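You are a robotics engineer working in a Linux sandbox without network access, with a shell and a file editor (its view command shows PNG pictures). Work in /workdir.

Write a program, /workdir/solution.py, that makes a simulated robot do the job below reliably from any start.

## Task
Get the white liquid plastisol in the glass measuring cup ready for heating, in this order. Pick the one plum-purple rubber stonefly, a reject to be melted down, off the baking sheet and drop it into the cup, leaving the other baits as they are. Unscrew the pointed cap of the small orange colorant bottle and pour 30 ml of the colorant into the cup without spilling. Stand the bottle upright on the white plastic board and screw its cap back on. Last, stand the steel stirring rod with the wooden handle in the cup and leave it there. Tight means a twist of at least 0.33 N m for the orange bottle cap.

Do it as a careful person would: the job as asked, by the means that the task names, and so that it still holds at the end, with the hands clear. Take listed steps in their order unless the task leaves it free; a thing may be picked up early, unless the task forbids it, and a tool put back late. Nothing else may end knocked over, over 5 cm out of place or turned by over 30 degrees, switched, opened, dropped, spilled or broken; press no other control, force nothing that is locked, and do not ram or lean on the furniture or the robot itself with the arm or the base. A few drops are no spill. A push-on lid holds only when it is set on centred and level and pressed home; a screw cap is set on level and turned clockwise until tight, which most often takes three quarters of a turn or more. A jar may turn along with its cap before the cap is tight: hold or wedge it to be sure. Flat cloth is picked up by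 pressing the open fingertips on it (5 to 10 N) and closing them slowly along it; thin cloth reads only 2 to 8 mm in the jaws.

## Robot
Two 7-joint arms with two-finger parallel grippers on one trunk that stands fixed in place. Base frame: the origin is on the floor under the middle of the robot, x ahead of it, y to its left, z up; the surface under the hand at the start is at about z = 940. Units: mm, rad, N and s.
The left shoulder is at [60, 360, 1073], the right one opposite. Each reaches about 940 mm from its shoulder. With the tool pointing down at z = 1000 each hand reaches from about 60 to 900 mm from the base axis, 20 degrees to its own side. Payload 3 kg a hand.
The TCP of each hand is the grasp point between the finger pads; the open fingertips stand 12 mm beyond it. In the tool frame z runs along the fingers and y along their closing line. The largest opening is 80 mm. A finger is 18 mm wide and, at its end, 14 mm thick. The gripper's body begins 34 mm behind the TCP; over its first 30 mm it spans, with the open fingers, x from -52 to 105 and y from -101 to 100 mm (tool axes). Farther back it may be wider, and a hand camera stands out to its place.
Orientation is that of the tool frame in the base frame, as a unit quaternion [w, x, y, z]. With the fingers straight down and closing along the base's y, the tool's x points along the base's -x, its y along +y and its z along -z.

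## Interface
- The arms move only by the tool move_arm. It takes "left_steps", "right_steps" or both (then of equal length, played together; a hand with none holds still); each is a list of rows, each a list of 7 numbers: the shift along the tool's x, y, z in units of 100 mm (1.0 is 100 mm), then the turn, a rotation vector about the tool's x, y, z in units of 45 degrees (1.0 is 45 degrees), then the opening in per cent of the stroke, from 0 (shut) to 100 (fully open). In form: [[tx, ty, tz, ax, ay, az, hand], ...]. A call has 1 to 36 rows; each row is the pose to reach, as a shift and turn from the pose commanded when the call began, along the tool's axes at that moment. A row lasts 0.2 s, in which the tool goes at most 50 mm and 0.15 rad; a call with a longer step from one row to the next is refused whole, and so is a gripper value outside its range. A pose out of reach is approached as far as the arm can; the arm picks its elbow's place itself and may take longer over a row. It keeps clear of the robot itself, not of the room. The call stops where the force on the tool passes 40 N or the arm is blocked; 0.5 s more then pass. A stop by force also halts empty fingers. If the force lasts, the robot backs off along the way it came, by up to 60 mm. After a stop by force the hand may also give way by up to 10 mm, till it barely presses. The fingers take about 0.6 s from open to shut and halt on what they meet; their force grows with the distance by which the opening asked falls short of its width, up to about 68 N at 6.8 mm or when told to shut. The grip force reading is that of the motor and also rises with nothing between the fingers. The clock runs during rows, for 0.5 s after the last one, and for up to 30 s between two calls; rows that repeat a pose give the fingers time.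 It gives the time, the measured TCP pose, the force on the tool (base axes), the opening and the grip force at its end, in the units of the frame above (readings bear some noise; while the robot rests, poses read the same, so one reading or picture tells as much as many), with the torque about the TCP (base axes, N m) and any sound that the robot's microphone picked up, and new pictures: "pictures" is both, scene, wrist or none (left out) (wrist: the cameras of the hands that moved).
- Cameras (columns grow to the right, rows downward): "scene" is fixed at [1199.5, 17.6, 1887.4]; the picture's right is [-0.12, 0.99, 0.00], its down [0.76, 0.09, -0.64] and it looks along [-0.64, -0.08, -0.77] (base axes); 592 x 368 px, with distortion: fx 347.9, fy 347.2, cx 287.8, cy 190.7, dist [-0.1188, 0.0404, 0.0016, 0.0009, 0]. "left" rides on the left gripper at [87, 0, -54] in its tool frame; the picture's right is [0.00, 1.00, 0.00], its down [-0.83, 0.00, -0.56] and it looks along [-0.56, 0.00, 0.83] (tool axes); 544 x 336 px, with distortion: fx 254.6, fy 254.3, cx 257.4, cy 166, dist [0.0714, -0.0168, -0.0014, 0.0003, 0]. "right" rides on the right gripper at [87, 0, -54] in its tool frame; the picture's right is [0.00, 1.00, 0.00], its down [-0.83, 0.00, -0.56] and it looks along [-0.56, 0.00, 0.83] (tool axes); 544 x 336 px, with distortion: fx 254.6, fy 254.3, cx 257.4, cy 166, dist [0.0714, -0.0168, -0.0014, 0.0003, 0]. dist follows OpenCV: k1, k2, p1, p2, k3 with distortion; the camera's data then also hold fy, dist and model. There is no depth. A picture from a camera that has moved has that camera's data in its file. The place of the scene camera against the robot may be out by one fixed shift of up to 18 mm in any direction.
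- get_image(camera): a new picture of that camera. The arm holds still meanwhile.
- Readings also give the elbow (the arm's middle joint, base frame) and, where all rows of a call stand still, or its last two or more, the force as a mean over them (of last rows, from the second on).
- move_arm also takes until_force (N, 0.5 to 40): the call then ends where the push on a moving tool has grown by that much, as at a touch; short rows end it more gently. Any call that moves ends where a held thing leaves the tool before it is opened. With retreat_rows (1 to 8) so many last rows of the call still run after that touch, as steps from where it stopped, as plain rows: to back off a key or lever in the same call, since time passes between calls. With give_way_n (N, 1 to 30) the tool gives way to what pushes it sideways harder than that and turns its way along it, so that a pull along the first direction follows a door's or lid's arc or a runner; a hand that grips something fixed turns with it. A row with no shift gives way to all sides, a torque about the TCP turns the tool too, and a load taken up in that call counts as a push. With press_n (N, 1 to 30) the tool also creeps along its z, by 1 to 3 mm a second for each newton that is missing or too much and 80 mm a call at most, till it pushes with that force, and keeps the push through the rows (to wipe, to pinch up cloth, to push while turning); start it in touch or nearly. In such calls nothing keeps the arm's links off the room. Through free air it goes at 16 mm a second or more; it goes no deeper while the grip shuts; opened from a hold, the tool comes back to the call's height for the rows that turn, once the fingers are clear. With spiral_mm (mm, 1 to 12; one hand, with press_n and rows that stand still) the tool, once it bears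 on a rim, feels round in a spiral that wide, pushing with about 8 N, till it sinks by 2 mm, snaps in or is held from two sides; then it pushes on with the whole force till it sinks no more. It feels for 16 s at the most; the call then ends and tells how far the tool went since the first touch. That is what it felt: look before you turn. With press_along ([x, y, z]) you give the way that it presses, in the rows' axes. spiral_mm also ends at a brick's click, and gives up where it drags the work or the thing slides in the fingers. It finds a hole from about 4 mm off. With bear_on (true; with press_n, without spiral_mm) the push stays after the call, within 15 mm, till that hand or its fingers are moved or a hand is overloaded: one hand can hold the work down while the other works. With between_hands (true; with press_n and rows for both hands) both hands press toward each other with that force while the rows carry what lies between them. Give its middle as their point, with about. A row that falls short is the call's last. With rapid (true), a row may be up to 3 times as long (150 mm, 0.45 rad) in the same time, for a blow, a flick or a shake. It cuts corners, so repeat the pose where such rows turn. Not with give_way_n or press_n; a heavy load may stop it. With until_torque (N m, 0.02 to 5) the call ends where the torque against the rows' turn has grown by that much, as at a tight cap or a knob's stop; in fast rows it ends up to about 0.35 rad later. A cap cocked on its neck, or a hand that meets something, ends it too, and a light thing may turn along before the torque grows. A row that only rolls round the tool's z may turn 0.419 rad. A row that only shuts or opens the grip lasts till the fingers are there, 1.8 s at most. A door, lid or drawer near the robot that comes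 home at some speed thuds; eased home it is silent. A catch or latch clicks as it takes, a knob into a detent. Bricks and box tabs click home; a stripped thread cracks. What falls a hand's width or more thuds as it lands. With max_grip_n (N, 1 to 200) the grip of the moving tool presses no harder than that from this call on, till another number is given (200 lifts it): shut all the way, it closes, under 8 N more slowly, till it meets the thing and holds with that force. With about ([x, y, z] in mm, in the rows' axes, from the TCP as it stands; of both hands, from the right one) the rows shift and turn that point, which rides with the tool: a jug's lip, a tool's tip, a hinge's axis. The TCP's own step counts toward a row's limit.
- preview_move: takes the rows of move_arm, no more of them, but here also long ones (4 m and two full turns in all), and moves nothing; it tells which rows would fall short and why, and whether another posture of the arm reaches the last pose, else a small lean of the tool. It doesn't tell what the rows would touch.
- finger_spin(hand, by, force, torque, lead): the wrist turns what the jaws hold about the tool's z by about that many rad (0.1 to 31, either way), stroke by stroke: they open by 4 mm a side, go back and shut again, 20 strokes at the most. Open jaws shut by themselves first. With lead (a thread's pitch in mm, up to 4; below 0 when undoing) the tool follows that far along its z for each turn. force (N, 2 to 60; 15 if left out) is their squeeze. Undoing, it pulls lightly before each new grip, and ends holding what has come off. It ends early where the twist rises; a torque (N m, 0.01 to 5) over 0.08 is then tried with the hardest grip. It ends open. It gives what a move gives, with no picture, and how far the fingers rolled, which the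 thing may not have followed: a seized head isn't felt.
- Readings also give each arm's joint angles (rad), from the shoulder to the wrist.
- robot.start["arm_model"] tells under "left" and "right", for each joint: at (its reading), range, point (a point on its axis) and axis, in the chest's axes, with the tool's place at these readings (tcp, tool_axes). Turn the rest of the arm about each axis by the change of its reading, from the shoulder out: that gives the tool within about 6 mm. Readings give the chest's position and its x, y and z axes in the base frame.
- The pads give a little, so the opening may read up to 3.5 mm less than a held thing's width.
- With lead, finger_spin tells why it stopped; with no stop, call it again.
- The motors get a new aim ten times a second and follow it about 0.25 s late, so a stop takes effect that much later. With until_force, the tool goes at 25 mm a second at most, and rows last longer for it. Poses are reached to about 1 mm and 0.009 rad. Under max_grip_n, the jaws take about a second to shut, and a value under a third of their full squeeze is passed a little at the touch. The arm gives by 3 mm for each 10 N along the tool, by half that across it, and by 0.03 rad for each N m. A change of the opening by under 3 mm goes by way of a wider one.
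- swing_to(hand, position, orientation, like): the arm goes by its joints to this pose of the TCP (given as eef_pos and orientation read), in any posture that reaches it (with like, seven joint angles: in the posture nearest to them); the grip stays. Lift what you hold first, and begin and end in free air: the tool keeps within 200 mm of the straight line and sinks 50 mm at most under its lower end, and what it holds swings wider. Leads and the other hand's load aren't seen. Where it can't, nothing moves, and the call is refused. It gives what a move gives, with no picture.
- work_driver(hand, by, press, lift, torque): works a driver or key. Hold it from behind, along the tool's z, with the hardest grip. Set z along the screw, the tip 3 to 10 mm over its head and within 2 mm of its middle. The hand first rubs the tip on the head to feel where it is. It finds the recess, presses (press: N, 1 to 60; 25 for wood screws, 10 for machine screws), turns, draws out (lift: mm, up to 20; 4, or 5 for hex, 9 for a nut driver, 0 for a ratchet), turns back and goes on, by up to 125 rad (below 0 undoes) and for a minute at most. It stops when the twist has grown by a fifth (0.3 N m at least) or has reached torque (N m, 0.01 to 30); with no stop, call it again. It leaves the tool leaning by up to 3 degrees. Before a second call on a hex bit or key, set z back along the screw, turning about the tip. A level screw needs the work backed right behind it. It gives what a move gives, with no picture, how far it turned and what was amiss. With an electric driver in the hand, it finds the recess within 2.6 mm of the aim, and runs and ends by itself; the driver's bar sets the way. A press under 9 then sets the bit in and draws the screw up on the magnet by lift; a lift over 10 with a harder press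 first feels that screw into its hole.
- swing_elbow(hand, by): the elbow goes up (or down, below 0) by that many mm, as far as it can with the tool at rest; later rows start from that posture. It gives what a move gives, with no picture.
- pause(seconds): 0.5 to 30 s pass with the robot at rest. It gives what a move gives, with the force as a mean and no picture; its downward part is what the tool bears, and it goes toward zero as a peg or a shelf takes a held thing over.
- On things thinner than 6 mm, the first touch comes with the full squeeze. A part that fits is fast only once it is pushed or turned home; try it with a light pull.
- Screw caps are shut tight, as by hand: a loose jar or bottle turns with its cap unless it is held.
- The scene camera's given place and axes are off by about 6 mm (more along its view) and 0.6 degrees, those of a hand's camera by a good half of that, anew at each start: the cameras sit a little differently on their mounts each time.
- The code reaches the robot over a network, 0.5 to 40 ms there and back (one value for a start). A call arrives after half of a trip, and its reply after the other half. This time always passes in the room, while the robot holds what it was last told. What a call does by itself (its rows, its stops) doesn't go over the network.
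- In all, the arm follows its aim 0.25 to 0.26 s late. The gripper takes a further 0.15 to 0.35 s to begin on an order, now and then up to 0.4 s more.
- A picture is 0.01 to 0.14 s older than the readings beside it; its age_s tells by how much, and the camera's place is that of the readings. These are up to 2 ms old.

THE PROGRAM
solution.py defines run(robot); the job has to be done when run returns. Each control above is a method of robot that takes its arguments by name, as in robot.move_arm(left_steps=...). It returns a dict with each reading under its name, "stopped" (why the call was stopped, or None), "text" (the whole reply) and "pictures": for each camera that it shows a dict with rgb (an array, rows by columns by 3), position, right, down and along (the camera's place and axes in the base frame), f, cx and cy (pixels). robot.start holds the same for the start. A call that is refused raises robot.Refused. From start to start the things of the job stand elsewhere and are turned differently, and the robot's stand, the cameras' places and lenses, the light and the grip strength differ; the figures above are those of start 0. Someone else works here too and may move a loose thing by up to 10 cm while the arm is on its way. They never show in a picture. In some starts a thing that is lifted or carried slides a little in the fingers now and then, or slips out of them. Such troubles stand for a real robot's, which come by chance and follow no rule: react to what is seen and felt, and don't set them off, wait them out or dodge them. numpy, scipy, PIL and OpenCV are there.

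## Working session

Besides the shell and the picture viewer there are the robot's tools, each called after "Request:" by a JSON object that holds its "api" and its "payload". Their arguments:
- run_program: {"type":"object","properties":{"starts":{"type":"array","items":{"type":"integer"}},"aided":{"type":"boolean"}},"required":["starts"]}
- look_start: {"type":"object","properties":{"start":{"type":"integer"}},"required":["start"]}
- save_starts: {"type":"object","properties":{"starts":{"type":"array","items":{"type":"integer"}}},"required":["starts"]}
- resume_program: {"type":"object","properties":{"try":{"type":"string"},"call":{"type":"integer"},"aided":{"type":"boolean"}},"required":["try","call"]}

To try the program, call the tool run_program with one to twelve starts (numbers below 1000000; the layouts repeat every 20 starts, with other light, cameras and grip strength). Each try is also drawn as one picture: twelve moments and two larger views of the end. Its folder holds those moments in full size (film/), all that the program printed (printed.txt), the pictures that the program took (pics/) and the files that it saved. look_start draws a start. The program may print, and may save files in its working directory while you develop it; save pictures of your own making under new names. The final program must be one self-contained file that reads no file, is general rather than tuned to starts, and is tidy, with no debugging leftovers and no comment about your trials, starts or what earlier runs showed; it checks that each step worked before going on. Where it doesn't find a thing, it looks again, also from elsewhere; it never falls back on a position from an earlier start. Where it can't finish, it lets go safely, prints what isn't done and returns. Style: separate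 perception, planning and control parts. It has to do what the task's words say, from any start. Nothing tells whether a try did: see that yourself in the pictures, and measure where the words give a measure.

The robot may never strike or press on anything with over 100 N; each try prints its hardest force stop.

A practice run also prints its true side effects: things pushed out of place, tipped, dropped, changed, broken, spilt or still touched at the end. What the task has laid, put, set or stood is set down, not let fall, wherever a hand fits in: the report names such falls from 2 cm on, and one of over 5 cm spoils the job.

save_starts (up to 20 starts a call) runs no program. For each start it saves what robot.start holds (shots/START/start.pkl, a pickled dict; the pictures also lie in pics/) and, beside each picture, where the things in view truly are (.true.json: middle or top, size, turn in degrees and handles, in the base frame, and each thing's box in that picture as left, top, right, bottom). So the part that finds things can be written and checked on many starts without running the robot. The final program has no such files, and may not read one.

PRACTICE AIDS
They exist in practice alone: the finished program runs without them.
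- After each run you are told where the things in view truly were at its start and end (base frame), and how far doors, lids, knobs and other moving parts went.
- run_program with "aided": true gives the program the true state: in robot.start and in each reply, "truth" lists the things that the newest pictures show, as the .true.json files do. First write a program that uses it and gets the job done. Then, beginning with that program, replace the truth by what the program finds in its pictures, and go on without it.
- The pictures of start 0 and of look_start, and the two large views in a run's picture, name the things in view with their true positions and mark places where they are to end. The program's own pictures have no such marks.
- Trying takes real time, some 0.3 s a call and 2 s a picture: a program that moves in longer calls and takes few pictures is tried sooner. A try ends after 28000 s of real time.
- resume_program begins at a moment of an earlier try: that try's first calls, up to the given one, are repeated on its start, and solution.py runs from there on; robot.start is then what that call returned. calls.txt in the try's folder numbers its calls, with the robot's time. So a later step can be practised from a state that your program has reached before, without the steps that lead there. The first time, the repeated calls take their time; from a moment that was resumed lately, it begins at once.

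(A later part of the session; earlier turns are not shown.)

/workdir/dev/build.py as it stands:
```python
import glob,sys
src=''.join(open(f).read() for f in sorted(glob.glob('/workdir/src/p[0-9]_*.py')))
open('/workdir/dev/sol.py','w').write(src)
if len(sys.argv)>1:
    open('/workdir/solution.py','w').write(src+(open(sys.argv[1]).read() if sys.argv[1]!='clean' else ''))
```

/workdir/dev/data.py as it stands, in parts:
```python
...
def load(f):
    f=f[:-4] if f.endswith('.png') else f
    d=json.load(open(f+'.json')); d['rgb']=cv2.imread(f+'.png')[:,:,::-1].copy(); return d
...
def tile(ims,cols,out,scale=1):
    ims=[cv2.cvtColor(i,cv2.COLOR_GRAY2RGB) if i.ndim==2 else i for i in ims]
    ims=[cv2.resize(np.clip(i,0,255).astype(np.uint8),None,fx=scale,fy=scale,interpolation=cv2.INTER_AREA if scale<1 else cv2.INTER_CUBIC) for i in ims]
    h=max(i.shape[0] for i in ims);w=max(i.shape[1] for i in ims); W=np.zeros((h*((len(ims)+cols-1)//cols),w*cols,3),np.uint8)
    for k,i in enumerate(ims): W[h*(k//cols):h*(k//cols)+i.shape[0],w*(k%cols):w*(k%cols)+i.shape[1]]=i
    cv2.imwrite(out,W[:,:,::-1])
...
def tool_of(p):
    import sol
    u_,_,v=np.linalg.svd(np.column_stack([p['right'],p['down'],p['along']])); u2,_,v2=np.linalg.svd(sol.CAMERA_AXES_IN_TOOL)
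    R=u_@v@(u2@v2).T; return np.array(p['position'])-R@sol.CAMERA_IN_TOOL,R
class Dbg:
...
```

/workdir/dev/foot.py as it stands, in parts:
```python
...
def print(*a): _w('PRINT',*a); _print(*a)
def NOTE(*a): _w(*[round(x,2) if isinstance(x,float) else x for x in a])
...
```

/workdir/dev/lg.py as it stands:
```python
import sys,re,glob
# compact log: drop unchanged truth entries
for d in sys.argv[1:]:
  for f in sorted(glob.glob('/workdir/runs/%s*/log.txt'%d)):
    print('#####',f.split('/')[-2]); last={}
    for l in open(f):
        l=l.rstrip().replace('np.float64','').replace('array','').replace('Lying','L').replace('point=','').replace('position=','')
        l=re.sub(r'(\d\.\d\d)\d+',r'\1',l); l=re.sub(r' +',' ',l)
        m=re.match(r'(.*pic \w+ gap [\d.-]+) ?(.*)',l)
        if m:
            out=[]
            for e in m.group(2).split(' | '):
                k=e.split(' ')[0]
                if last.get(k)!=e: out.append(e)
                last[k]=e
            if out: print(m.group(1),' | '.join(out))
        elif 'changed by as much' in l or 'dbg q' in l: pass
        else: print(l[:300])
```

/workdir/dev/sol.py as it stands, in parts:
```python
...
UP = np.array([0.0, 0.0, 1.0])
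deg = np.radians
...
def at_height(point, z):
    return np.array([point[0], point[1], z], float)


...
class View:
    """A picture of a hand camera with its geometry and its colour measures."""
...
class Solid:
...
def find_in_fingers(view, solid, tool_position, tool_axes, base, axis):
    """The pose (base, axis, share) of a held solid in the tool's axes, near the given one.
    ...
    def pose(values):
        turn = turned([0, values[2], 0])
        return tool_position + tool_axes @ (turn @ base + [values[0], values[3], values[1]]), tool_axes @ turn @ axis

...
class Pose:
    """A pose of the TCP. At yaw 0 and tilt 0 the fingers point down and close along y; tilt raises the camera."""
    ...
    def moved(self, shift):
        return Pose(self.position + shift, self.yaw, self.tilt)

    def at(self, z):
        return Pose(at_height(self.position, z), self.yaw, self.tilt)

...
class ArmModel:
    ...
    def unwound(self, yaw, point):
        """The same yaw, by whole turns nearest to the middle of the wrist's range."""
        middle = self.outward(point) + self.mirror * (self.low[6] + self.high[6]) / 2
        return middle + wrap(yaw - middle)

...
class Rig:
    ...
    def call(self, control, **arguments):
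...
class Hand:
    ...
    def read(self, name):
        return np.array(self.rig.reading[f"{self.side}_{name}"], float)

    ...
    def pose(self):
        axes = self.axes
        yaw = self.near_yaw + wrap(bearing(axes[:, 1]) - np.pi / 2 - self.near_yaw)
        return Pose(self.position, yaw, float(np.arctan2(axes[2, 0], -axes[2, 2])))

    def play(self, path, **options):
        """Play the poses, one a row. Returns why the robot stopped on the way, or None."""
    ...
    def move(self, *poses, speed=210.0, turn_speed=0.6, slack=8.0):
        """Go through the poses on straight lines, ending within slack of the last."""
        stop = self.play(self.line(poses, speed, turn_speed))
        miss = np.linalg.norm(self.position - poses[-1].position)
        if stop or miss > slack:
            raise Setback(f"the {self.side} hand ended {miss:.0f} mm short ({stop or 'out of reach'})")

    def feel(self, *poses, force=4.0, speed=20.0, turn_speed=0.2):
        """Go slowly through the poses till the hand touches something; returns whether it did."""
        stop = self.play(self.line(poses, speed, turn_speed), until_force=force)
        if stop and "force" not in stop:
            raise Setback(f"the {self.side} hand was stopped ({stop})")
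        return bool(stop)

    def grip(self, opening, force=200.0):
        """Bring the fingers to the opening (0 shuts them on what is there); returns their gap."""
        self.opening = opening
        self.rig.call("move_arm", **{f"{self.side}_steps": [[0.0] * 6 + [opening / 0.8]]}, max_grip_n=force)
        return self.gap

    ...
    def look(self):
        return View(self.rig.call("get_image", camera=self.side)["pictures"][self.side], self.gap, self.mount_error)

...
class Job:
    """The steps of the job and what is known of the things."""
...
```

View /workdir/runs/016_start118/film.png

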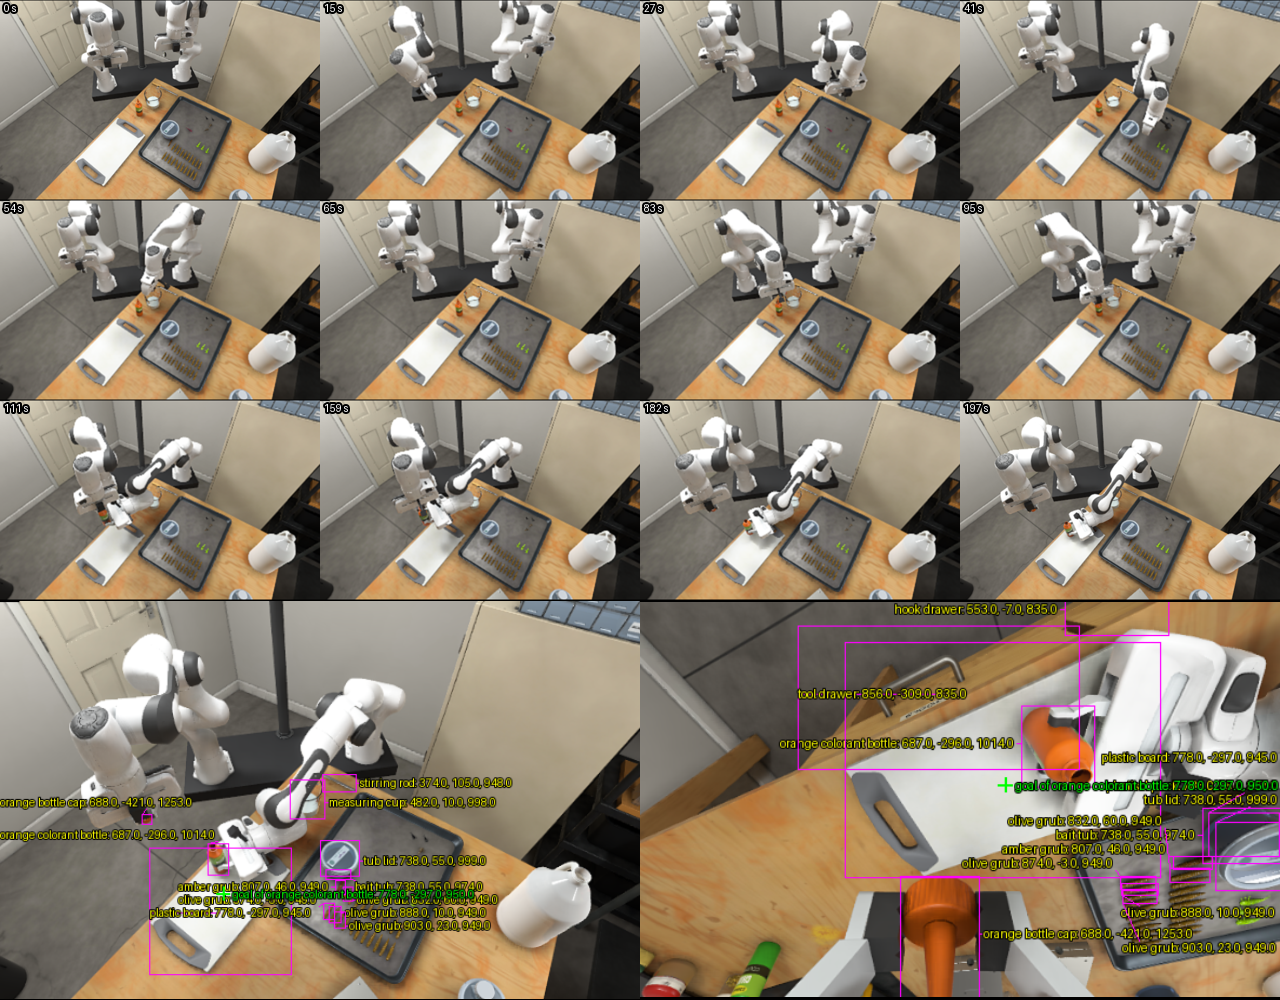

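```bash
cd /workdir && python3 - <<'EOF'
import json,glob
f=sorted(glob.glob('shots/0/pics/*scene*true.json')+glob.glob('shots/0/*/*.true.json'))[0]
print(f)
d=json.load(open(f))
for t in (d if isinstance(d,list) else d.get('things',d)):
    print({k:v for k,v in t.items() if k!='box'}) if any(w in t['name'] for w in('board','cup','bottle','rod','plum')) else None
EOF
cat dev/data.py; cat runs/015_start118/pics/110_right.json | head -c 900
```

```text
shots/0/pics/000_left.true.json
{'name': 'plum stonefly', 'centre': [739.0, 183.0, 947.0], 'size': [36.0, 8.0, 7.0], 'yaw': 37.0, 'tilt': 0, 'foot_top_z': [944.0, 951.0]}
{'name': 'measuring cup', 'centre': [469.0, -47.0, 998.0], 'size': [154.0, 111.0, 116.0], 'yaw': -126.0, 'tilt': 0, 'foot_top_z': [940.0, 1056.0], 'handles': [[509.0, 8.0, 1012.0]]}
{'name': 'orange colorant bottle', 'centre': [546.0, 64.0, 1003.0], 'size': [44.0, 44.0, 126.0], 'yaw': 126.0, 'tilt': 0, 'foot_top_z': [940.0, 1066.0]}
{'name': 'white board', 'top': [778.0, -297.0, 950.0], 'size': [260.0, 190.0], 'yaw': -45.0}
{'name': 'stirring rod', 'centre': [374.0, 105.0, 948.0], 'size': [222.0, 18.0, 16.0], 'yaw': 45.0, 'tilt': 0, 'foot_top_z': [940.0, 956.0]}
{'name': 'orange bottle cap', 'centre': [546.0, 64.0, 1080.0], 'size': [24.0, 24.0, 43.0], 'yaw': 126.0, 'tilt': 0, 'foot_top_z': [1058.0, 1101.0]}
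import json,glob,os,numpy as np,cv2
def load(f):
    f=f[:-4] if f.endswith('.png') else f
    d=json.load(open(f+'.json')); d['rgb']=cv2.imread(f+'.png')[:,:,::-1].copy(); return d
def layout(s):
    T={}
    for c in ['scene','left','right']:
        for t in json.load(open(f'/workdir/shots/{s%20}/pics/000_{c}.true.json'))['things']: T[t['name']]=t
    return T
def u(a): a=np.radians(a); return np.array([np.cos(a),np.sin(a)])
def cupc(T): t=T['measuring cup']; return np.array(t['centre'][:2])+21.7*u(t["yaw"])
SURV=[21,23,25,28,31,33]
def surv(s):
    f=sorted(glob.glob(f'/workdir/runs/008_start{s}/pics/*.png')); L=[x for x in f if 'left' in x]; R=[x for x in f if 'right' in x]
    return dict(cl=L[1],cr=R[1],sheet=L[2],board=R[2],fly=L[3],b0=R[3],b1=R[4],cup=L[4],rod=L[5])
def tile(ims,cols,out,scale=1):
    ims=[cv2.cvtColor(i,cv2.COLOR_GRAY2RGB) if i.ndim==2 else i for i in ims]
    ims=[cv2.resize(np.clip(i,0,255).astype(np.uint8),None,fx=scale,fy=scale,interpolation=cv2.INTER_AREA if scale<1 else cv2.INTER_CUBIC) for i in ims]
    h=max(i.shape[0] for i in ims);w=max(i.shape[1] for i in ims); W=np.zeros((h*((len(ims)+cols-1)//cols),w*cols,3),np.uint8)
    for k,i in enumerate(ims): W[h*(k//cols):h*(k//cols)+i.shape[0],w*(k%cols):w*(k%cols)+i.shape[1]]=i
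    cv2.imwrite(out,W[:,:,::-1])
S2=[22,24,26,27,32,33]
def surv2(s):
    f=sorted(glob.glob(f'/workdir/runs/011_start{s}/pics/*.png')); return [x for x in f if 'left' in x],[x for x in f if 'right' in x]
def tool_of(p):
    import sol
    u_,_,v=np.linalg.svd(np.column_stack([p['right'],p['down'],p['along']])); u2,_,v2=np.linalg.svd(sol.CAMERA_AXES_IN_TOOL)
    R=u_@v@(u2@v2).T; return np.array(p['position'])-R@sol.CAMERA_IN_TOOL,R
class Dbg:
    def __init__(s): s.ims=[]
    def __call__(s,*a):
        if hasattr(a[0],'rgb'):
            v,rays,res,out=a; im=cv2.resize(np.clip(v.rgb,0,255).astype(np.uint8),None,fx=2,fy=2); px=v.project(v.origin+rays*100)
            for p in out: im[int(p[1]*2+1),int(p[0]*2+1)]=(255,255,0)
            for p,r in zip(px,res): cv2.circle(im,(int(p[0]*2+1),int(p[1]*2+1)),1,(0,255,255) if abs(r)<1.2 else (255,0,255),-1)
            s.ims.append(im)
        else: print(' ',*a,end=' ')
{"position": [728.1, -370.8, 1184.7], "right": [-0.8787, -0.4775, 0.0002], "down": [-0.3945, 0.7261, 0.5632], "along": [-0.2691, 0.4947, -0.8264], "f": 254.6, "cx": 257.4, "cy": 166.0, "fy": 254.3, "dist": [0.0714, -0.0168, -0.0014, 0.0003, 0], "model": "radial", "age_s": 0.052}
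```

```bash
cd /workdir && cat >> dev/data.py <<'EOF'
import re,pickle
def pics(run):
    """[(file, call, side, gap, step, {name:(centre,yaw,tilt,{hand:offset})})] of a dev run"""
    files=[f for f in sorted(glob.glob(f'/workdir/runs/{run}/pics/*.png')) if not os.path.basename(f).startswith('000')]
    out=[];step=None
    for l in open(f'/workdir/runs/{run}/log.txt'):
        if '=== step' in l: step=l.split()[-1]
        m=re.match(r'\[(\d+) .*?\]\s+pic (\w+) gap ([\d.-]+) ?(.*)',l)
        if not m: continue
        T={}
        for e in m.group(4).split(' | '):
            k=re.match(r'(\w+) \[(.*?)\] y(-?\d+) t(-?\d+)(.*)',e)
            if k: T[k.group(1)]=(np.array(k.group(2).split(),float),int(k.group(3)),int(k.group(4)),{h:np.array(v.split(),float) for h,v in re.findall(r'([lr])\[(.*?)\]',k.group(5))})
        out.append([int(m.group(1)),m.group(2),float(m.group(3)),step,T])
    assert len(files)==len(out),(len(files),len(out))
    return [(f,*o) for f,o in zip(files,out)]
def mounts(run):
    f=sorted(glob.glob(f'/workdir/runs/{run}/state_*.pkl'),key=os.path.getmtime)
    f=[x for x in f if 'survey' not in x][0]
    return {k:v[0] for k,v in pickle.load(open(f,'rb'))[1].items()}
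EOF
cat > dev/k8.py <<'EOF'
import sys; sys.path.insert(0,'/workdir/dev')
import sol,numpy as np,time
from data import *
np.set_printoptions(precision=1,suppress=True)
D=Dbg(); sol.DEBUG=D
for run in ['015_start101','015_start102','015_start104','015_start105','015_start108','015_start110','015_start112','015_start118','015_start119']:
    M=mounts(run); print(run,M['left'][:3],np.degrees(M['left'][3:]))
    for f,n,side,gap,step,T in pics(run):
        if side=='left' and 40<gap<45 and 'bottle' in T and 'l' in T['bottle'][3]:
            p=load(f); v=sol.View(p,gap,M[side]); P,R=tool_of(p)
            closed='cap' in T and 'l' in T['cap'][3] and np.linalg.norm(T['cap'][0]-T['bottle'][0])<82
            t=time.time()
            b,a,s=sol.find_in_fingers(v,sol.CLOSED_BOTTLE if closed else sol.OPEN_BOTTLE,P,R,np.array([-57.,0,0]),np.array([1.,0,0]))
            c=b+63*a
            print('  ',n,step,closed,'true',T['bottle'][3]['l'],'err',c-T['bottle'][3]['l'],'mouth',b+126*a,'lean %.1f share %.2f  %.1fs'%(np.degrees(a[2]),s,time.time()-t))
    if run=='015_start118': tile(D.ims[-6:],3,'/workdir/dev/o.png',0.5)
EOF
python3 dev/k8.py
```

```text
015_start101 [-1.8  2.4 -2.6] [-0.  -0.1 -0.1]
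   65 open_bottle True true [ 5.7 -0.  -3.9] err [-0.3 -0.5 -0.8] mouth [68.3 -0.5 -7.9] lean -2.9 share 0.26  0.3s
   71 open_bottle False true [ 5.6  0.1 -4.6] err [ 0.6 -0.9 -0.5] mouth [69.2 -0.8 -7. ] lean -1.7 share 0.73  0.3s
   76 pour False true [ 5.9  0.  -4.3] err [ 0.1 -0.9 -1. ] mouth [69.  -0.9 -7. ] lean -1.6 share 0.73  0.4s
   78 pour False true [ 6.1 -0.1 -5. ] err [ 0.2 -0.7 -0.2] mouth [69.3 -0.8 -7. ] lean -1.6 share 0.74  0.4s
   81 stand_bottle False true [ 6.1  0.1 -4.2] err [-0.2 -0.9 -1. ] mouth [68.9 -0.8 -7.2] lean -1.9 share 0.66  0.4s
   87 stand_bottle False true [ 5.6  0.  -5.8] err [ 2.2 -0.8  6. ] mouth [ 68.7  -0.8 -15.8] lean -14.6 share 0.40  0.4s
   93 close_bottle False true [ 5.6  0.1 -5.8] err [ 0.1 -1.  -0.8] mouth [68.7 -0.9 -9.4] lean -2.6 share 0.64  0.5s
015_start102 [ 2.4  1.7 -1.5] [-0.3  0.1  0. ]
   65 open_bottle True true [ 7.2  0.4 -3.2] err [0.4 0.9 0.4] mouth [70.4  1.3 -7.5] lean -4.3 share 0.18  0.3s
   71 open_bottle False true [ 6.5  0.5 -3.9] err [1.5 0.8 1.2] mouth [70.8  1.3 -7.9] lean -4.8 share 0.57  0.4s
   76 pour False true [ 7.3 -0.2 -3.4] err [0.1 1.5 0.2] mouth [70.3  1.3 -6.9] lean -3.4 share 0.48  0.4s
   78 pour False true [ 7.2 -0.3 -2.8] err [ 0.5  1.6 -1.4] mouth [70.7  1.3 -5.9] lean -1.6 share 0.58  0.4s
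   81 stand_bottle False true [ 6.9 -0.1 -2.8] err [2.4 1.5 5. ] mouth [ 70.5   1.4 -12.7] lean -13.6 share 0.33  0.4s
   87 stand_bottle False true [ 6.6  0.3 -2.6] err [3.2 0.8 7.5] mouth [ 70.2   1.1 -13. ] lean -16.2 share 0.36  0.4s
   93 close_bottle True true [ 6.6  0.5 -2.7] err [1.7 0.3 7.6] mouth [ 68.4   0.8 -14. ] lean -17.2 share 0.14  0.2s
015_start104 [ 0.3 -1.6  3. ] [ 0.4  0.2 -0.2]
   65 open_bottle True true [ 6.4 -0.5 -1.1] err [0.3 0.3 2.1] mouth [69.1 -0.2 -7.6] lean -7.8 share 0.17  0.3s
   71 open_bottle False true [ 6.1  0.6 -0.9] err [ 1.  -0.8 -2.6] mouth [70.1 -0.2 -4.5] lean -0.9 share 0.75  0.4s
   76 pour False true [ 7.  -0.1 -0.5] err [-0.1 -0.1 -0.7] mouth [69.7 -0.2 -5.8] lean -4.1 share 0.74  0.5s
   78 pour False true [ 6.7  0.3 -1.4] err [ 0.4 -0.5 -1.2] mouth [70.  -0.2 -4.8] lean -2.0 share 0.78  0.5s
   81 stand_bottle False true [ 6.2 -0.8 -1. ] err [ 0.4  0.6 -0.8] mouth [69.6 -0.2 -4.8] lean -2.7 share 0.55  0.4s
   87 stand_bottle False true [ 6.4 -0.2  0.9] err [2.3 0.4 5.7] mouth [69.6  0.2 -9.5] lean -14.6 share 0.43  0.4s
   93 close_bottle True true [ 6.4 -0.1  0.9] err [ 0.6  0.1 -3.4] mouth [70.   0.  -2.5] lean 0.1 share 0.56  0.5s
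015_start105 [ 1.   1.7 -2.9] [ 0.5 -0.1 -0.1]
   65 open_bottle True true [12.1  0.2 -2.2] err [-0.7  0.4 -0.7] mouth [74.4  0.6 -5.5] lean -2.4 share 0.25  0.3s
   71 open_bottle False true [11.7 -0.1 -1.7] err [ 0.1  0.7 -1.5] mouth [74.8  0.6 -5.8] lean -2.3 share 0.69  0.4s
   76 pour False true [11.7 -0.1 -1.4] err [-0.2  0.7 -1.4] mouth [74.4  0.6 -6. ] lean -2.9 share 0.61  0.4s
   78 pour False true [12.2  0.2 -1.5] err [-0.4  0.4 -1.8] mouth [74.7  0.6 -5.7] lean -2.1 share 0.66  0.4s
   81 stand_bottle False true [11.3  0.1 -1.6] err [ 0.2  0.6 -2.6] mouth [74.5  0.7 -5.7] lean -1.4 share 0.47  0.3s
   87 stand_bottle False true [11.2 -0.3 -2. ] err [-0.3  0.9 -1.9] mouth [73.9  0.6 -4.7] lean -0.7 share 0.57  0.4s
   93 close_bottle True true [11.  -0.3 -2. ] err [-0.1  1.1 -1.6] mouth [73.9  0.8 -3.7] lean -0.0 share 0.31  0.3s
015_start108 [ 1.1 -3.4  0.2] [-0.1  0.  -0.2]
   65 open_bottle True true [ 6.2 -0.1  1.2] err [ 1.   1.3 -0.4] mouth [70.2  1.2 -2.2] lean -2.7 share 0.25  0.2s
   71 open_bottle False true [6.3 0.3 1.3] err [ 1.2  0.8 -1.4] mouth [70.5  1.1 -1.6] lean -1.3 share 0.78  0.4s
   76 pour False true [6.6 0.3 1.5] err [ 0.7  0.9 -0.8] mouth [70.2  1.2 -1.7] lean -2.2 share 0.69  0.4s
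   78 pour False true [6.5 0.1 1.6] err [ 1.2  1.1 -0.8] mouth [70.7  1.2 -1.8] lean -2.4 share 0.73  0.4s
   81 stand_bottle False true [6.5 0.1 1. ] err [ 0.9  1.1 -0.8] mouth [70.3  1.2 -2.1] lean -2.2 share 0.51  0.3s
   87 stand_bottle False true [ 6.6  0.1 -1.5] err [ 0.8  0.9 -0.6] mouth [70.3  1.  -4.2] lean -2.0 share 0.70  0.4s
   93 close_bottle True true [ 6.5 -0.  -0.7] err [ 0.9  0.9 -1.8] mouth [70.4  0.9 -3.2] lean -0.6 share 0.58  0.5s
015_start110 [5.2 4.3 0.3] [ 0.2 -0.2 -0.2]
   67 open_bottle True true [6.1 0.3 0. ] err [0.3 2.1 3.8] mouth [ 67.9   2.4 -10.1] lean -12.6 share 0.16  0.3s
   73 open_bottle False true [ 6.2 -0.4  0.1] err [ 0.2  3.  -1. ] mouth [69.4  2.6 -1.9] lean -0.9 share 0.69  0.5s
   78 pour False true [6.5 0.1 0.8] err [0.6 2.6 3.1] mouth [69.   2.7 -8. ] lean -10.8 share 0.43  0.6s
   80 pour False true [ 6.1 -0.   0.3] err [1.7 2.6 5. ] mouth [69.1  2.6 -9.2] lean -13.2 share 0.35  0.6s
   83 stand_bottle False true [ 6.5 -0.5  0.9] err [1.7 3.8 4.4] mouth [ 69.1   3.3 -11.1] lean -14.9 share 0.32  0.5s
   89 stand_bottle False true [ 6.2 -0.3  0.6] err [-0.6  3.9 -1.5] mouth [68.6  3.6 -2.1] lean -1.1 share 0.60  0.4s
   95 close_bottle True true [ 6.2 -0.3  0.6] err [ 0.1  3.9 -1.5] mouth [69.3  3.6 -2. ] lean -1.0 share 0.36  0.4s
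015_start112 [-0.4  1.  -5.5] [-0.1  0.1  0.1]
015_start118 [ 0.7  0.  -0. ] [-0.1  0.   0. ]
   65 open_bottle True true [ 6.7 -0.3 -1.1] err [ 1.3  0.2 -3.2] mouth [70.9 -0.1 -2.6] lean 1.5 share 0.23  0.3s
   71 open_bottle False true [ 7.6 -0.4 -0.6] err [ 0.4  0.1 -2.3] mouth [71.  -0.3 -4.2] lean -1.2 share 0.68  0.4s
   76 pour False true [ 7.3 -0.3 -0.1] err [ 0.2  0.2 -0.2] mouth [70.4 -0.1 -3.9] lean -3.3 share 0.60  0.5s
   78 pour False true [ 6.6  0.1 -0.2] err [ 1.3 -0.2 -0.4] mouth [70.8 -0.1 -3.8] lean -2.9 share 0.68  0.5s
   81 stand_bottle False true [ 7.2 -0.5 -0.5] err [ 0.4  0.5 -2.2] mouth [70.5 -0.  -3.5] lean -0.7 share 0.59  0.5s
   87 stand_bottle False true [ 6.8  0.8 -6.7] err [ 2.6 -0.3  6.5] mouth [ 70.4   0.5 -16. ] lean -14.4 share 0.46  0.4s
   93 close_bottle False true [ 6.7  0.2 -6.9] err [2.9 0.4 7.1] mouth [ 70.7   0.6 -15. ] lean -13.8 share 0.33  0.4s
015_start119 [-0.6  2.1 11.3] [0.4 0.1 0.1]
   67 open_bottle True true [ 5.9  0.3 -0.5] err [1.  0.4 3.4] mouth [69.3  0.7 -5.4] lean -7.6 share 0.21  0.3s
   73 open_bottle False true [ 5.9 -0.2 -0.4] err [ 1.1  0.8 -0.5] mouth [70.   0.6 -2.2] lean -1.2 share 0.68  0.6s
   78 pour False true [6.2 0.1 0.1] err [0.5 0.8 1.1] mouth [69.5  0.9 -3.9] lean -4.6 share 0.55  0.6s
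   80 pour False true [ 5.8  0.3 -0.2] err [1.3 0.5 1.3] mouth [69.9  0.8 -3.6] lean -4.3 share 0.68  0.5s
   83 stand_bottle False true [6.4 0.5 0.4] err [ 0.3  0.2 -1.6] mouth [69.7  0.7 -2.3] lean -1.0 share 0.55  0.5s
   89 stand_bottle False true [ 6.3  0.5 -4.4] err [0.9 0.6 3.6] mouth [69.6  1.1 -9.8] lean -8.1 share 0.52  0.5s
   95 close_bottle False true [ 6.3  0.3 -4.4] err [1.  1.  1.5] mouth [70.1  1.3 -7.7] lean -4.4 share 0.47  0.5s
```

```bash
cd /workdir && python3 - <<'EOF'
import sys; sys.path.insert(0,'dev')
from data import *
ims=[]
for run in ['015_start118','015_start102']:
    for f,n,side,gap,step,T in pics(run):
        if n in (71,87,89): ims.append(load(f)['rgb'])
tile(ims,3,'dev/o.png',1)
EOF
```

```text
(no output)
```

View /workdir/dev/o.png

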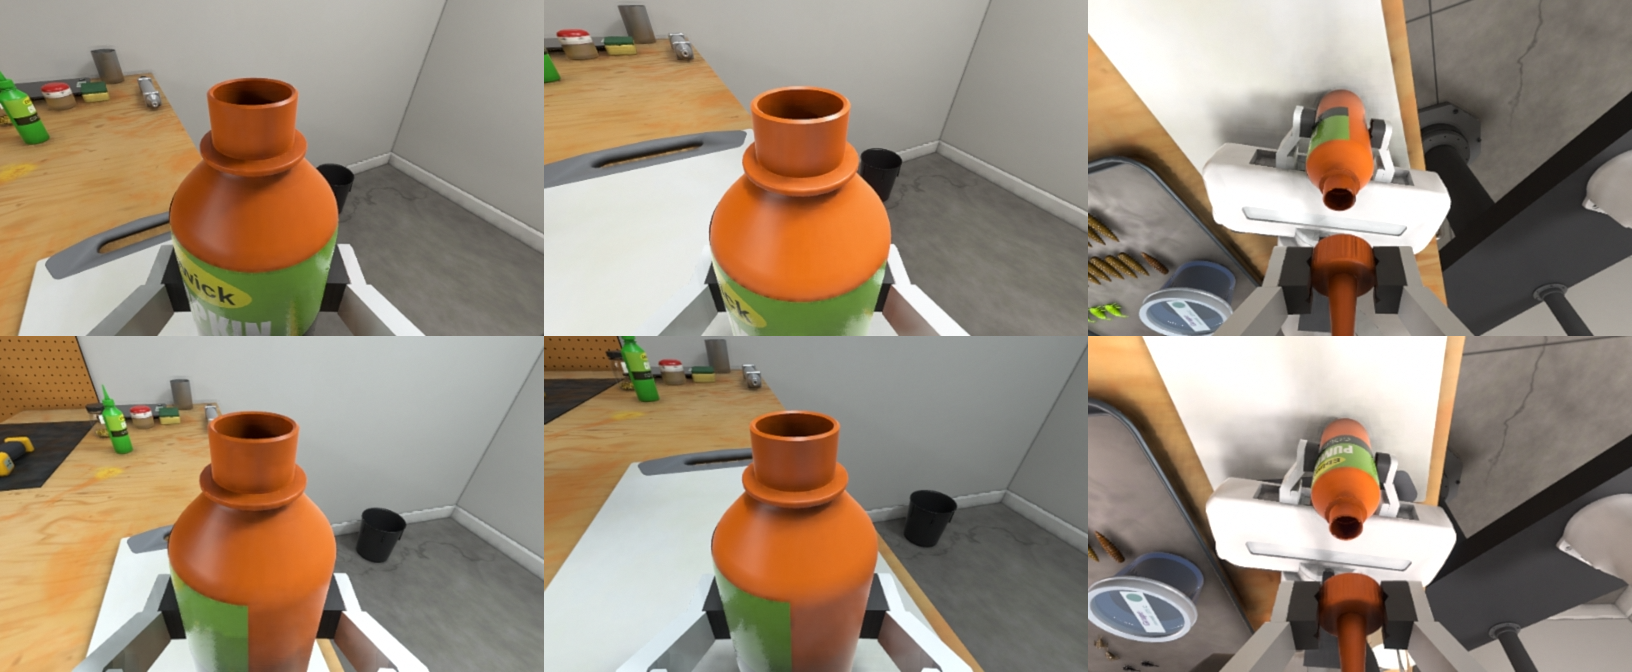

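```bash
cd /workdir && cat > dev/conf.py <<'EOF'
_RESUME=('015_start118','stand_bottle'); _ONLY=['stand_bottle']
def _x(self):
    left,right=self.left,self.right
    left.grip(52); left.grip(0.0); left.look()
    def exact(h,p):
        for _ in range(3):
            if np.linalg.norm(h.position-p.position)<0.5: break
            h.play([p]*2)
    base=at_height(left.position,951)
    yaw=right.model.unwound(left.pose.yaw + deg(10), base)
    over=Pose(base+181*UP,yaw); right.move(over.moved(40*UP),over); exact(right,over); right.look()
    for off,press,sp in [((0,0),5,5),((3,0),5,5),((0,-3.5),5,6),((-4,3),5,7),((0,0),5,5)]:
        p=Pose(base+np.array([*off,142.]),yaw); right.move(p,speed=60); exact(right,p); left.look()
        t=right.feel(p.at(951+125),force=2.0,speed=10); NOTE('touch',off,t,right.position-base,right.read('contact_force')); left.look()
        r=self.rig.call('move_arm',right_steps=[[0]*7]*3,press_n=press,spiral_mm=sp)
        NOTE('spiral',right.position-base,right.read('contact_force')); left.look()
        t=right.feel(right.pose.at(951+142),force=6.0,speed=15); NOTE('lift',t,right.position-base)
Job.stand_bottle=_x
EOF
python3 dev/build.py dev/foot.py
```

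```text
(no output)
```

Request:
{"api": "resume_program", "payload": {"try": "015_start118", "call": 83, "aided": true}}

```text
start 118: the program ran to its end; ended at 278 s after 54 calls; force stops 0; side effects: dropper orange is still touched; dropper orange/cap is still touched; picture: runs/017_start118/film.png
truly, at the start (base frame, mm): plum stonefly middle [739.0, 183.0, 947.0], turned 37.0 degrees; measuring cup middle [482.0, 10.0, 998.0], turned -38.0 degrees; orange colorant bottle middle [563.0, -104.0, 1003.0], turned 141.0 degrees; white board top [778.0, -297.0, 950.0], turned -45.0 degrees; stirring rod middle [374.0, 105.0, 948.0], turned 45.0 degrees; orange bottle cap middle [563.0, -104.0, 1080.0], turned 141.0 degrees; tub lid middle [738.0, 55.0, 999.0], turned -45.0 degrees
truly, at the end (base frame, mm): measuring cup middle [482.0, 10.0, 998.0], turned -38.0 degrees; orange colorant bottle middle [687.0, -295.0, 1014.0], turned 150.0 degrees; white board top [778.0, -297.0, 950.0], turned -45.0 degrees; stirring rod middle [374.0, 105.0, 948.0], turned 45.0 degrees; orange bottle cap middle [686.0, -296.0, 1101.0], turned 164.0 degrees; plastic board middle [778.0, -297.0, 945.0], turned -45.0 degrees; olive grub middle [874.0, -3.0, 949.0], turned -43.0 degrees; tub lid middle [738.0, 55.0, 999.0], turned -45.0 degrees; plastisol puck middle [738.0, 55.0, 967.0], turned -45.0 degrees; bait tub middle [738.0, 55.0, 974.0], turned -45.0 degrees; amber grub middle [807.0, 46.0, 949.0]; olive grub middle [888.0, 10.0, 949.0], turned -44.0 degrees; olive grub middle [832.0, 60.0, 949.0], turned -43.0 degrees; olive grub middle [903.0, 23.0, 949.0], turned -43.0 degrees; olive grub middle [846.0, 74.0, 949.0], turned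 -43.0 degrees; olive grub middle [917.0, 38.0, 949.0], turned -45.0 degrees
truly, parts that move: tool drawer slides from 0 (shut) to 300 (open) mm: 0 at the start, 0 to 0 on the way, 0 at the end; hook drawer slides from 0 (shut) to 300 (open) mm: 0 at the start, 0 to 0 on the way, 0 at the end
Done.
```

```bash
cd /workdir && python3 dev/lg.py 017 | cut -c1-330
```

```text
##### 017_start118
[79 0s 6] === step stand_bottle
[82 188s 21] pic left gap 42.3 cup [482 10 998] y-38 t0 | bottle [ 687 -296 1014] y149 t0 l[ 6.3 -0.1 0.9] | rod [374 105 948] y45 t0 | cap [ 688 -421 1253] y65 t1 r[ 0.2 -0. -8.7]
[87 195s 61] pic right gap 22.6 cap [ 686 -294 1141] y164 t1 r[-0.6 -0.2 -8.8]
[92 199s 79] pic left gap 42.3 bottle [ 687 -296 1014] y149 t0 l[ 6.3 -0.2 0.9] r[ 0.4 -1.2 79.4] | cap [ 686 -296 1102] y164 t0 l[94.3 1.1 1.6] r[-0.2 -0.2 -8.6]
[93 201s 84] touch (0, 0) True [ -0.1 0.1 134.7] [ 0.4 -0.7 0.6]
[94 201s 85] pic left gap 42.3 bottle [ 687 -296 1014] y149 t0 l[6.2 0.1 1.2] r[ 0.8 0. 71.7] | cap [ 686 -295 1094] y164 t0 l[86.2 1. 1. ] r[-0.4 0.3 -8.3]
[95 208s 105] ! move_arm ['the right tool went since the first touch: [2.2, 0.7, 0.0]', 'stopped in row 3 (right hand): it sank and bears again, or is held from two sides; the commanded pose is now the measured one']
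[95 208s 105] spiral [ 2.2 0.8 134.9] [-0.4 0.1 1.4]
[96 208s 107] pic left gap 42.3 bottle [ 688 -295 1014] y149 t0 l[6. 0.6 0.9] r[ 0.2 0.7 71.9] | cap [ 689 -295 1094] y164 t0 l[86. 0.3 1.7] r[ 0.5 0.1 -8.1]
[97 209s 112] lift False [ 2.1 0.7 141.7]
[102 213s 124] pic left gap 42.3 bottle [ 689 -295 1014] y149 t0 l[ 6. -0.3 1.2] r[-1.2 -0.4 78.9] | cap [ 690 -296 1101] y164 t1 l[93. -0.1 2.9] r[ 0.5 -0.2 -8.1]
[103 214s 129] touch (3, 0) True [ 4. -0.2 139.6] [-0.2 0.6 1.4]
[104 214s 130] pic left gap 42.3 bottle [ 689 -295 1014] y149 t0 l[ 6. -0.3 1.2] r[-1.3 1.6 76.6] | cap [ 691 -296 1099] y164 t0 l[91. -1. 3.1] r[ 0.6 -0.2 -8.4]
[105 222s 176] ! move_arm ['the right tool went since the first touch: [-4.2, 0.3, -4.8]', 'stopped in row 3 (right hand): it sank and bears again, or is held from two sides; the commanded pose is now the measured one']
[105 222s 176] spiral [ -0.3 0.2 134.8] [ 0.4 -0.4 0.2]
[106 222s 179] pic left gap 42.0 bottle [ 686 -295 1014] y149 t0 l[6.3 0. 0. ] r[-0.3 0.1 71.8] | cap [ 686 -295 1094] y164 t0 l[86.3 0. 0.6] r[-0.2 0.2 -8.2]
[107 224s 189] lift False [ -0.1 0.6 142.5]
[111 226s 206] pic left gap 42.0 bottle [ 686 -295 1014] y149 t0 l[6.2 0.1 0. ] r[-3.4 -1.1 79. ] | cap [ 687 -299 1101] y164 t0 l[93.2 0.4 4.8] r[ 0. -0.3 -8. ]
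[112 228s 214] touch (0, -3.5) True [ 0.1 -3.5 139.5] [-0.3 -0.7 1.1]
[113 228s 215] pic left gap 42.0 bottle [ 686 -295 1014] y149 t0 l[6.2 0.1 0. ] r[-3.3 -1.1 76.5] | cap [ 687 -299 1099] y164 t0 l[91.2 0.4 4.8] r[ 0.3 -0.2 -8.5]
[114 241s 277] ! move_arm ['the right tool went since the first touch: [1.8, 4.4, -4.5]', 'stopped in row 3 (right hand): it sank and bears again, or is held from two sides; the commanded pose is now the measured one']
[114 241s 277] spiral [ 2.1 0.9 135. ] [-0.5 0.6 -0.2]
[115 241s 279] pic left gap 42.0 bottle [ 688 -295 1014] y150 t1 l[6.1 0.4 1.3] r[ 0.4 0.4 72. ] | cap [ 689 -294 1094] y164 t0 l[86.1 -0.2 1. ] r[-0.2 -0.4 -8. ]
[116 242s 288] lift False [ 1.9 0.8 142.7]
[121 246s 307] pic left gap 42.0 bottle [ 688 -294 1014] y150 t1 l[6.1 0.2 0.4] r[ 4.1 -4.8 78.5] | cap [ 682 -292 1101] y164 t0 l[93.1 6.1 -3.1] r[-0.1 -0.5 -8.5]
[122 247s 315] touch (-4, 3) True [ -4.5 3. 139.6] [ 0.3 -0.2 0.1]
[123 247s 316] pic left gap 42.0 bottle [ 688 -294 1014] y150 t1 l[6.1 0.1 0.4] r[ 4. -4.3 76.6] | cap [ 682 -292 1099] y164 t0 l[91.1 6. -3.1] r[-0.3 -0.1 -8.4]
[124 264s 397] ! move_arm ['the right tool went since the first touch: [5.1, 3.3, 0.0]']
[124 264s 397] spiral [ 0.8 6.4 139.4] [-0.7 1.2 4.8]
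[125 264s 399] pic left gap 42.0 bottle [ 688 -295 1014] y150 t1 l[6.2 0.5 1.2] r[ 5.1 2.4 76.4] | cap [ 687 -289 1099] y164 t1 l[91.2 0. -5. ] r[-0. 0.4 -8.6]
[126 265s 404] lift False [ 1.4 5.5 139.4]
[128 266s 409] pic left gap 42.0 bottle [ 688 -294 1014] y150 t1 l[6.1 0.2 0.5] r[-0.6 -1.6 78.7] | cap [ 687 -296 1101] y164 t0 l[93.1 2.7 2.4] r[ 0.4 -0.3 -8.3]
[129 267s 415] touch (0, 0) True [ 0. -0.2 139.5] [-0.4 -0.4 0.5]
[130 267s 416] pic left gap 42.0 bottle [ 688 -294 1014] y150 t1 l[6.1 0.2 0.4] r[-0.2 -2. 76.5] | cap [ 687 -296 1099] y164 t0 l[91.1 2.6 2.3] r[ 0.6 -0.1 -8.5]
[131 276s 469] ! move_arm ['the right tool went since the first touch: [-0.2, -0.1, -4.7]', 'stopped in row 3 (right hand): it sank and bears again, or is held from two sides; the commanded pose is now the measured one']
[131 276s 469] spiral [ -0.1 -0.3 134.5] [0.2 0.1 0.7]
[132 276s 470] pic left gap 42.0 bottle [ 687 -295 1014] y150 t0 l[ 5.9 -0.6 0.8] r[ 0.2 -0.7 71.5] | cap [ 687 -296 1094] y164 t0 l[85.9 -0.4 2.2] r[ 0.5 -0.3 -8.5]
[133 278s 477] lift False [ -0.2 -0.8 141.9]
[133 278s 477] PRINT Done.
```

```bash
cd /workdir && python3 - <<'EOF'
import sys; sys.path.insert(0,'dev')
from data import *
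ims=[]
for f,n,side,gap,step,T in pics('017_start118'):
    if n in (92,94,104,111,121,125): ims.append(load(f)['rgb'][:220,120:400])
tile(ims,3,'dev/o.png',1.8)
EOF
```

```text
(no output)
```

View /workdir/dev/o.png

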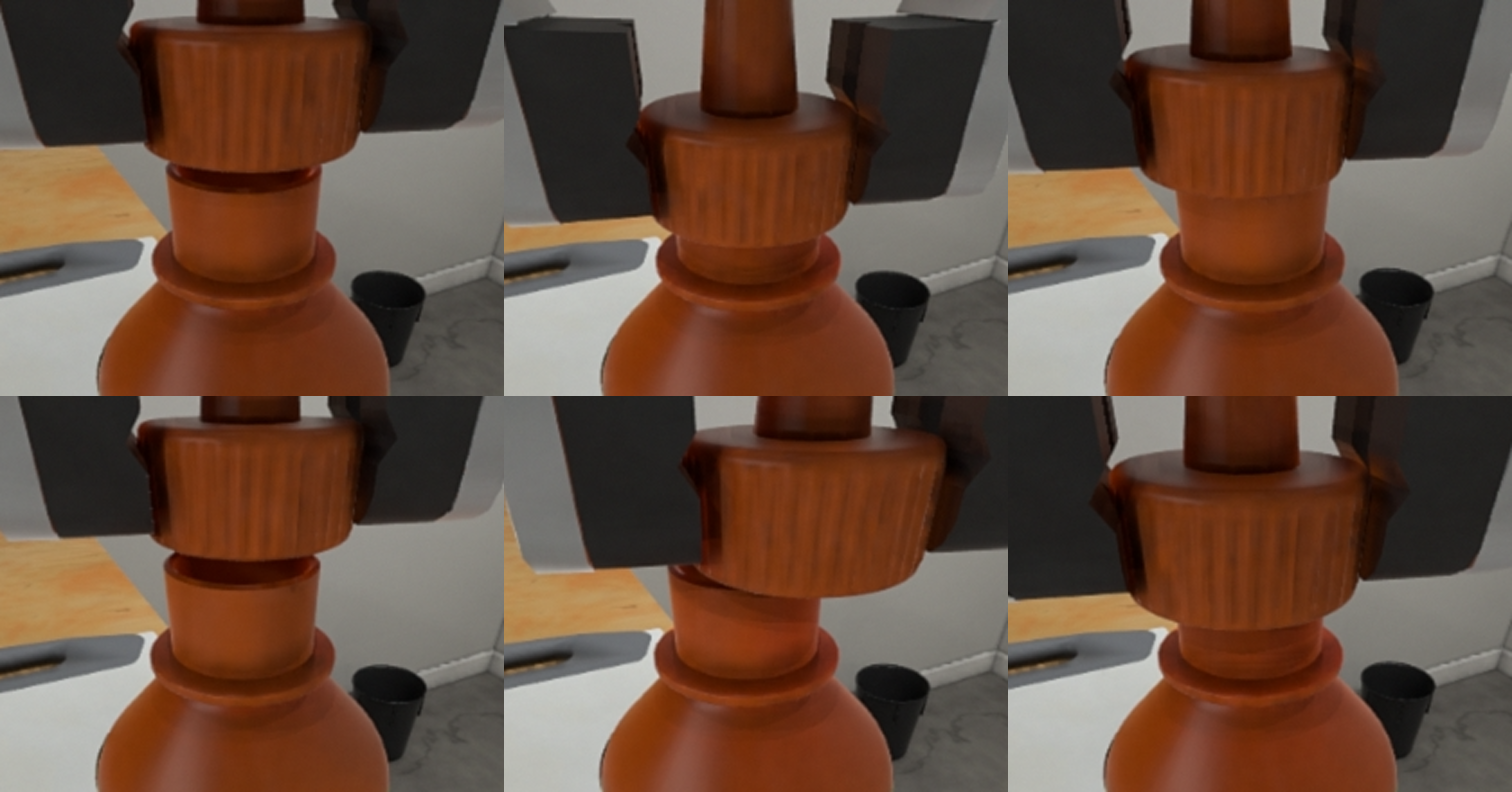

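```bash
cd /workdir && python3 dev/lg.py 015_start105 | grep -E "^\[(5[0-9]|6[0-9]|7[0-9]|9[0-9]) " | cut -c1-200; python3 dev/lg.py 015_start101 | grep -E "^\[(5[0-9]|6[0-9]|7[0-9]) " | cut -c1-200
```

```text
[50 87s 117] pic right gap 47.8 cap [ 566 5 1080] y-42 t0 r[-0.4 -0.5 47.3]
[50 87s 117] bottle [566.87 4.9 940. ]
[53 92s 123] cap gap 22.8
[54 92s 124] pic right gap 22.8 bottle [ 566 6 1003] y-42 t1 r[-0.4 0.5 66.4] | cap [ 566 6 1080] y-42 t1 r[ -0.5 0. -10.6]
[57 96s 134] pic right gap 22.8 bottle [ 674 -233 1145] y-27 t0 r[-1. -0.2 66.9] | cap [ 673 -233 1222] y-27 t0 r[ -0.5 -0. -10.1]
[59 103s 148] ready [-0.15 0.35 0.89 1.85 2.31 0.55 0.46] [ 224.8 320.2 1352.2]
[60 104s 150] ! swing_elbow ['left hand out of reach, approached as far as the arm can: row 1']
[60 104s 150] ready [-0.01 0.3 0.72 1.86 2.31 0.59 0.52] [ 211.6 307.1 1352.4]
[62 106s 153] pic left gap 79.9 bottle [ 673 -234 1146] y-27 t0 l[11.7 0.7 69.7] r[-0. -0.4 66.2] | cap [ 673 -233 1223] y-27 t0 r[ -0.9 0.2 -10.8]
[64 109s 159] body gap 42.7 [0.32 0.75 0.64 1.27 2.22 0.34 0.45]
[65 109s 160] pic left gap 42.7 bottle [ 673 -233 1146] y-27 t0 l[12.1 0.2 -2.2] r[-0.3 0.1 66.1] | cap [ 673 -233 1223] y-27 t0 l[89.1 0.1 -2.3] r[ -0.7 -0.1 -10.9]
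[68 148s 237] ! finger_spin ['fingers rolled: -7.67', 'strokes: 3', 'stopped: it has come off its thread and is still held']
[68 148s 237] unscrew ['fingers rolled: -7.67', 'strokes: 3', 'stopped: it has come off its thread and is still held'] [-2. 2.6 85.5]
[69 148s 239] pic right gap 23.3 bottle [ 673 -233 1147] y-27 t0 l[11.8 -0.1 -1.8] r[ 0.4 0.9 73.7] | cap [ 672 -232 1233] y41 t0 l[97.8 0.1 -3.2] r[ 0.4 0.1 -12.3]
[71 149s 243] pic left gap 42.7 bottle [ 673 -233 1147] y-27 t0 l[11.7 -0.1 -1.7] r[ -0.1 0.3 108.5] | cap [ 673 -232 1268] y41 t0 r[ 0.8 -0. -12.5]
[74 156s 263] pic right gap 22.9 bottle [ 673 -233 1147] y-27 t0 l[11.7 -0.2 -1.7] | cap [ 649 -381 1252] y-135 t1 r[ 0.2 0.5 -12.4]
[74 156s 263] === step pour
[76 161s 280] pic left gap 42.7 bottle [ 478 119 1132] y-60 t60 l[11.7 -0.1 -1.4] | cap [ 648 -381 1252] y-135 t1 r[ 0.9 0.7 -12.2]
[76 161s 280] cup there [451.45 69.51 940. ] 0.77
[78 163s 285] pic left gap 42.7 bottle [ 478 122 1118] y-46 t74 l[12.2 0.2 -1.5] | cap [ 649 -381 1252] y-135 t1 r[ 0. 0.4 -12.2]
[79 168s 307] === step stand_bottle
[79 168s 307] stand [0.31 0.76 0.66 1.26 2.21 0.34 0.45] [ 301. 231.9 1254.6]
[91 187s 395] cap set True [ 0.7 -0.6 134.9]
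[92 227s 486] ! finger_spin ['fingers rolled: 8.22', 'strokes: 5', 'stopped: the twist at the wrist rose to the torque asked for']
[92 227s 486] screw ['fingers rolled: 8.22', 'strokes: 5', 'stopped: the twist at the wrist rose to the torque asked for'] [ -1.6 1.3 132.8]
[93 227s 487] pic left gap 42.5 bottle [ 672 -230 1014] y-27 t0 l[11. -0.3 -2. ] r[-1.2 0.1 69.8] | cap [ 672 -230 1091] y-142 t0 l[88. -0.3 -2.2] r[-1.1 0.4 -7.2]
[50 90s 115] pic right gap 47.8 cap [ 469 -141 1080] y-59 t0 r[-1. -0.8 46.8]
[50 90s 115] bottle [ 468.78 -139.18 940. ]
[53 96s 121] cap gap 22.7
[54 96s 123] pic right gap 22.7 bottle [ 469 -140 1003] y-59 t0 r[-0.1 -0.2 68.4] | cap [ 469 -140 1080] y-59 t0 r[-0.4 -0.1 -8.6]
[57 100s 131] pic right gap 22.7 bottle [ 695 -255 1139] y-43 t1 r[ 0.3 -0.6 67.5] | cap [ 695 -254 1215] y-43 t1 r[ 0.1 0. -8.5]
[59 107s 143] ready [-0.01 0.42 0.78 1.72 2.28 0.5 0.48] [ 244.2 304.1 1336.5]
[60 108s 145] ! swing_elbow ['left hand out of reach, approached as far as the arm can: row 1']
[60 108s 145] ready [0.14 0.37 0.59 1.74 2.29 0.56 0.54] [ 230.8 288.8 1343.3]
[62 109s 148] pic left gap 79.6 bottle [ 695 -255 1139] y-43 t1 l[ 8.2 0.9 70.7] r[ 0.1 -0.8 67.8] | cap [ 695 -254 1216] y-43 t1 r[-0.1 -0.2 -9.2]
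[64 114s 158] body gap 42.3 [0.45 0.85 0.53 1.06 2.09 0.33 0.62]
[65 114s 159] pic left gap 42.3 bottle [ 696 -254 1142] y-43 t0 l[ 5.7 -0. -3.9] r[-0.6 -0.6 67.8] | cap [ 695 -254 1219] y-43 t0 l[82.7 1.1 -3.1] r[ 0.1 0.1 -9.2]
[68 172s 267] ! finger_spin ['fingers rolled: -4.73', 'strokes: 5', 'stopped: it has come off its thread and is still held']
[68 172s 267] unscrew ['fingers rolled: -4.73', 'strokes: 5', 'stopped: it has come off its thread and is still held'] [-2. 3.6 85.4]
[69 172s 269] pic right gap 23.1 bottle [ 696 -253 1143] y-45 t1 l[ 5.7 0. -4.5] r[ 1.1 -1.8 79.7] | cap [ 696 -254 1228] y-124 t1 l[90.7 0.6 -2.8] r[-0.4 0.5 -5.3]
[71 174s 273] pic left gap 42.1 bottle [ 696 -253 1143] y-45 t1 l[ 5.6 0.1 -4.6] | cap [ 696 -253 1264] y-124 t2 r[-0.2 0.8 -5.2]
[74 181s 295] pic right gap 22.7 bottle [ 696 -253 1143] y-45 t1 l[ 5.7 0.1 -4.6] | cap [ 651 -382 1247] y42 t1 r[ 0. -0. -4.5]
[74 181s 295] === step pour
[76 186s 317] pic left gap 42.1 bottle [ 475 32 1130] y-89 t61 l[ 5.9 0. -4.3] | cap [ 651 -382 1247] y42 t1 r[-0. 0.1 -4.6]
[76 186s 317] cup there [440.48 -19.39 940. ] 0.68
[78 188s 323] pic left gap 42.1 bottle [ 477 35 1118] y-70 t76 l[ 6.1 -0.1 -5. ]
[79 193s 342] === step stand_bottle
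[79 193s 342] stand [0.45 0.84 0.53 1.08 2.09 0.33 0.63] [ 296.2 201.3 1232.3]
```

```bash
cd /workdir && python3 - <<'EOF'
import sys; sys.path.insert(0,'dev')
from data import *
ims=[]
for run in ['015_start102','015_start105','015_start110']:
  for f,n,side,gap,step,T in pics(run):
    if step=='pour' or (step=='drop_fly' and side=='left' and 5<gap<7 and T['fly'][0][2]<1100): ims.append(load(f)['rgb'])
tile(ims,3,'dev/o.png',0.9)
EOF
```

```text
(no output)
```

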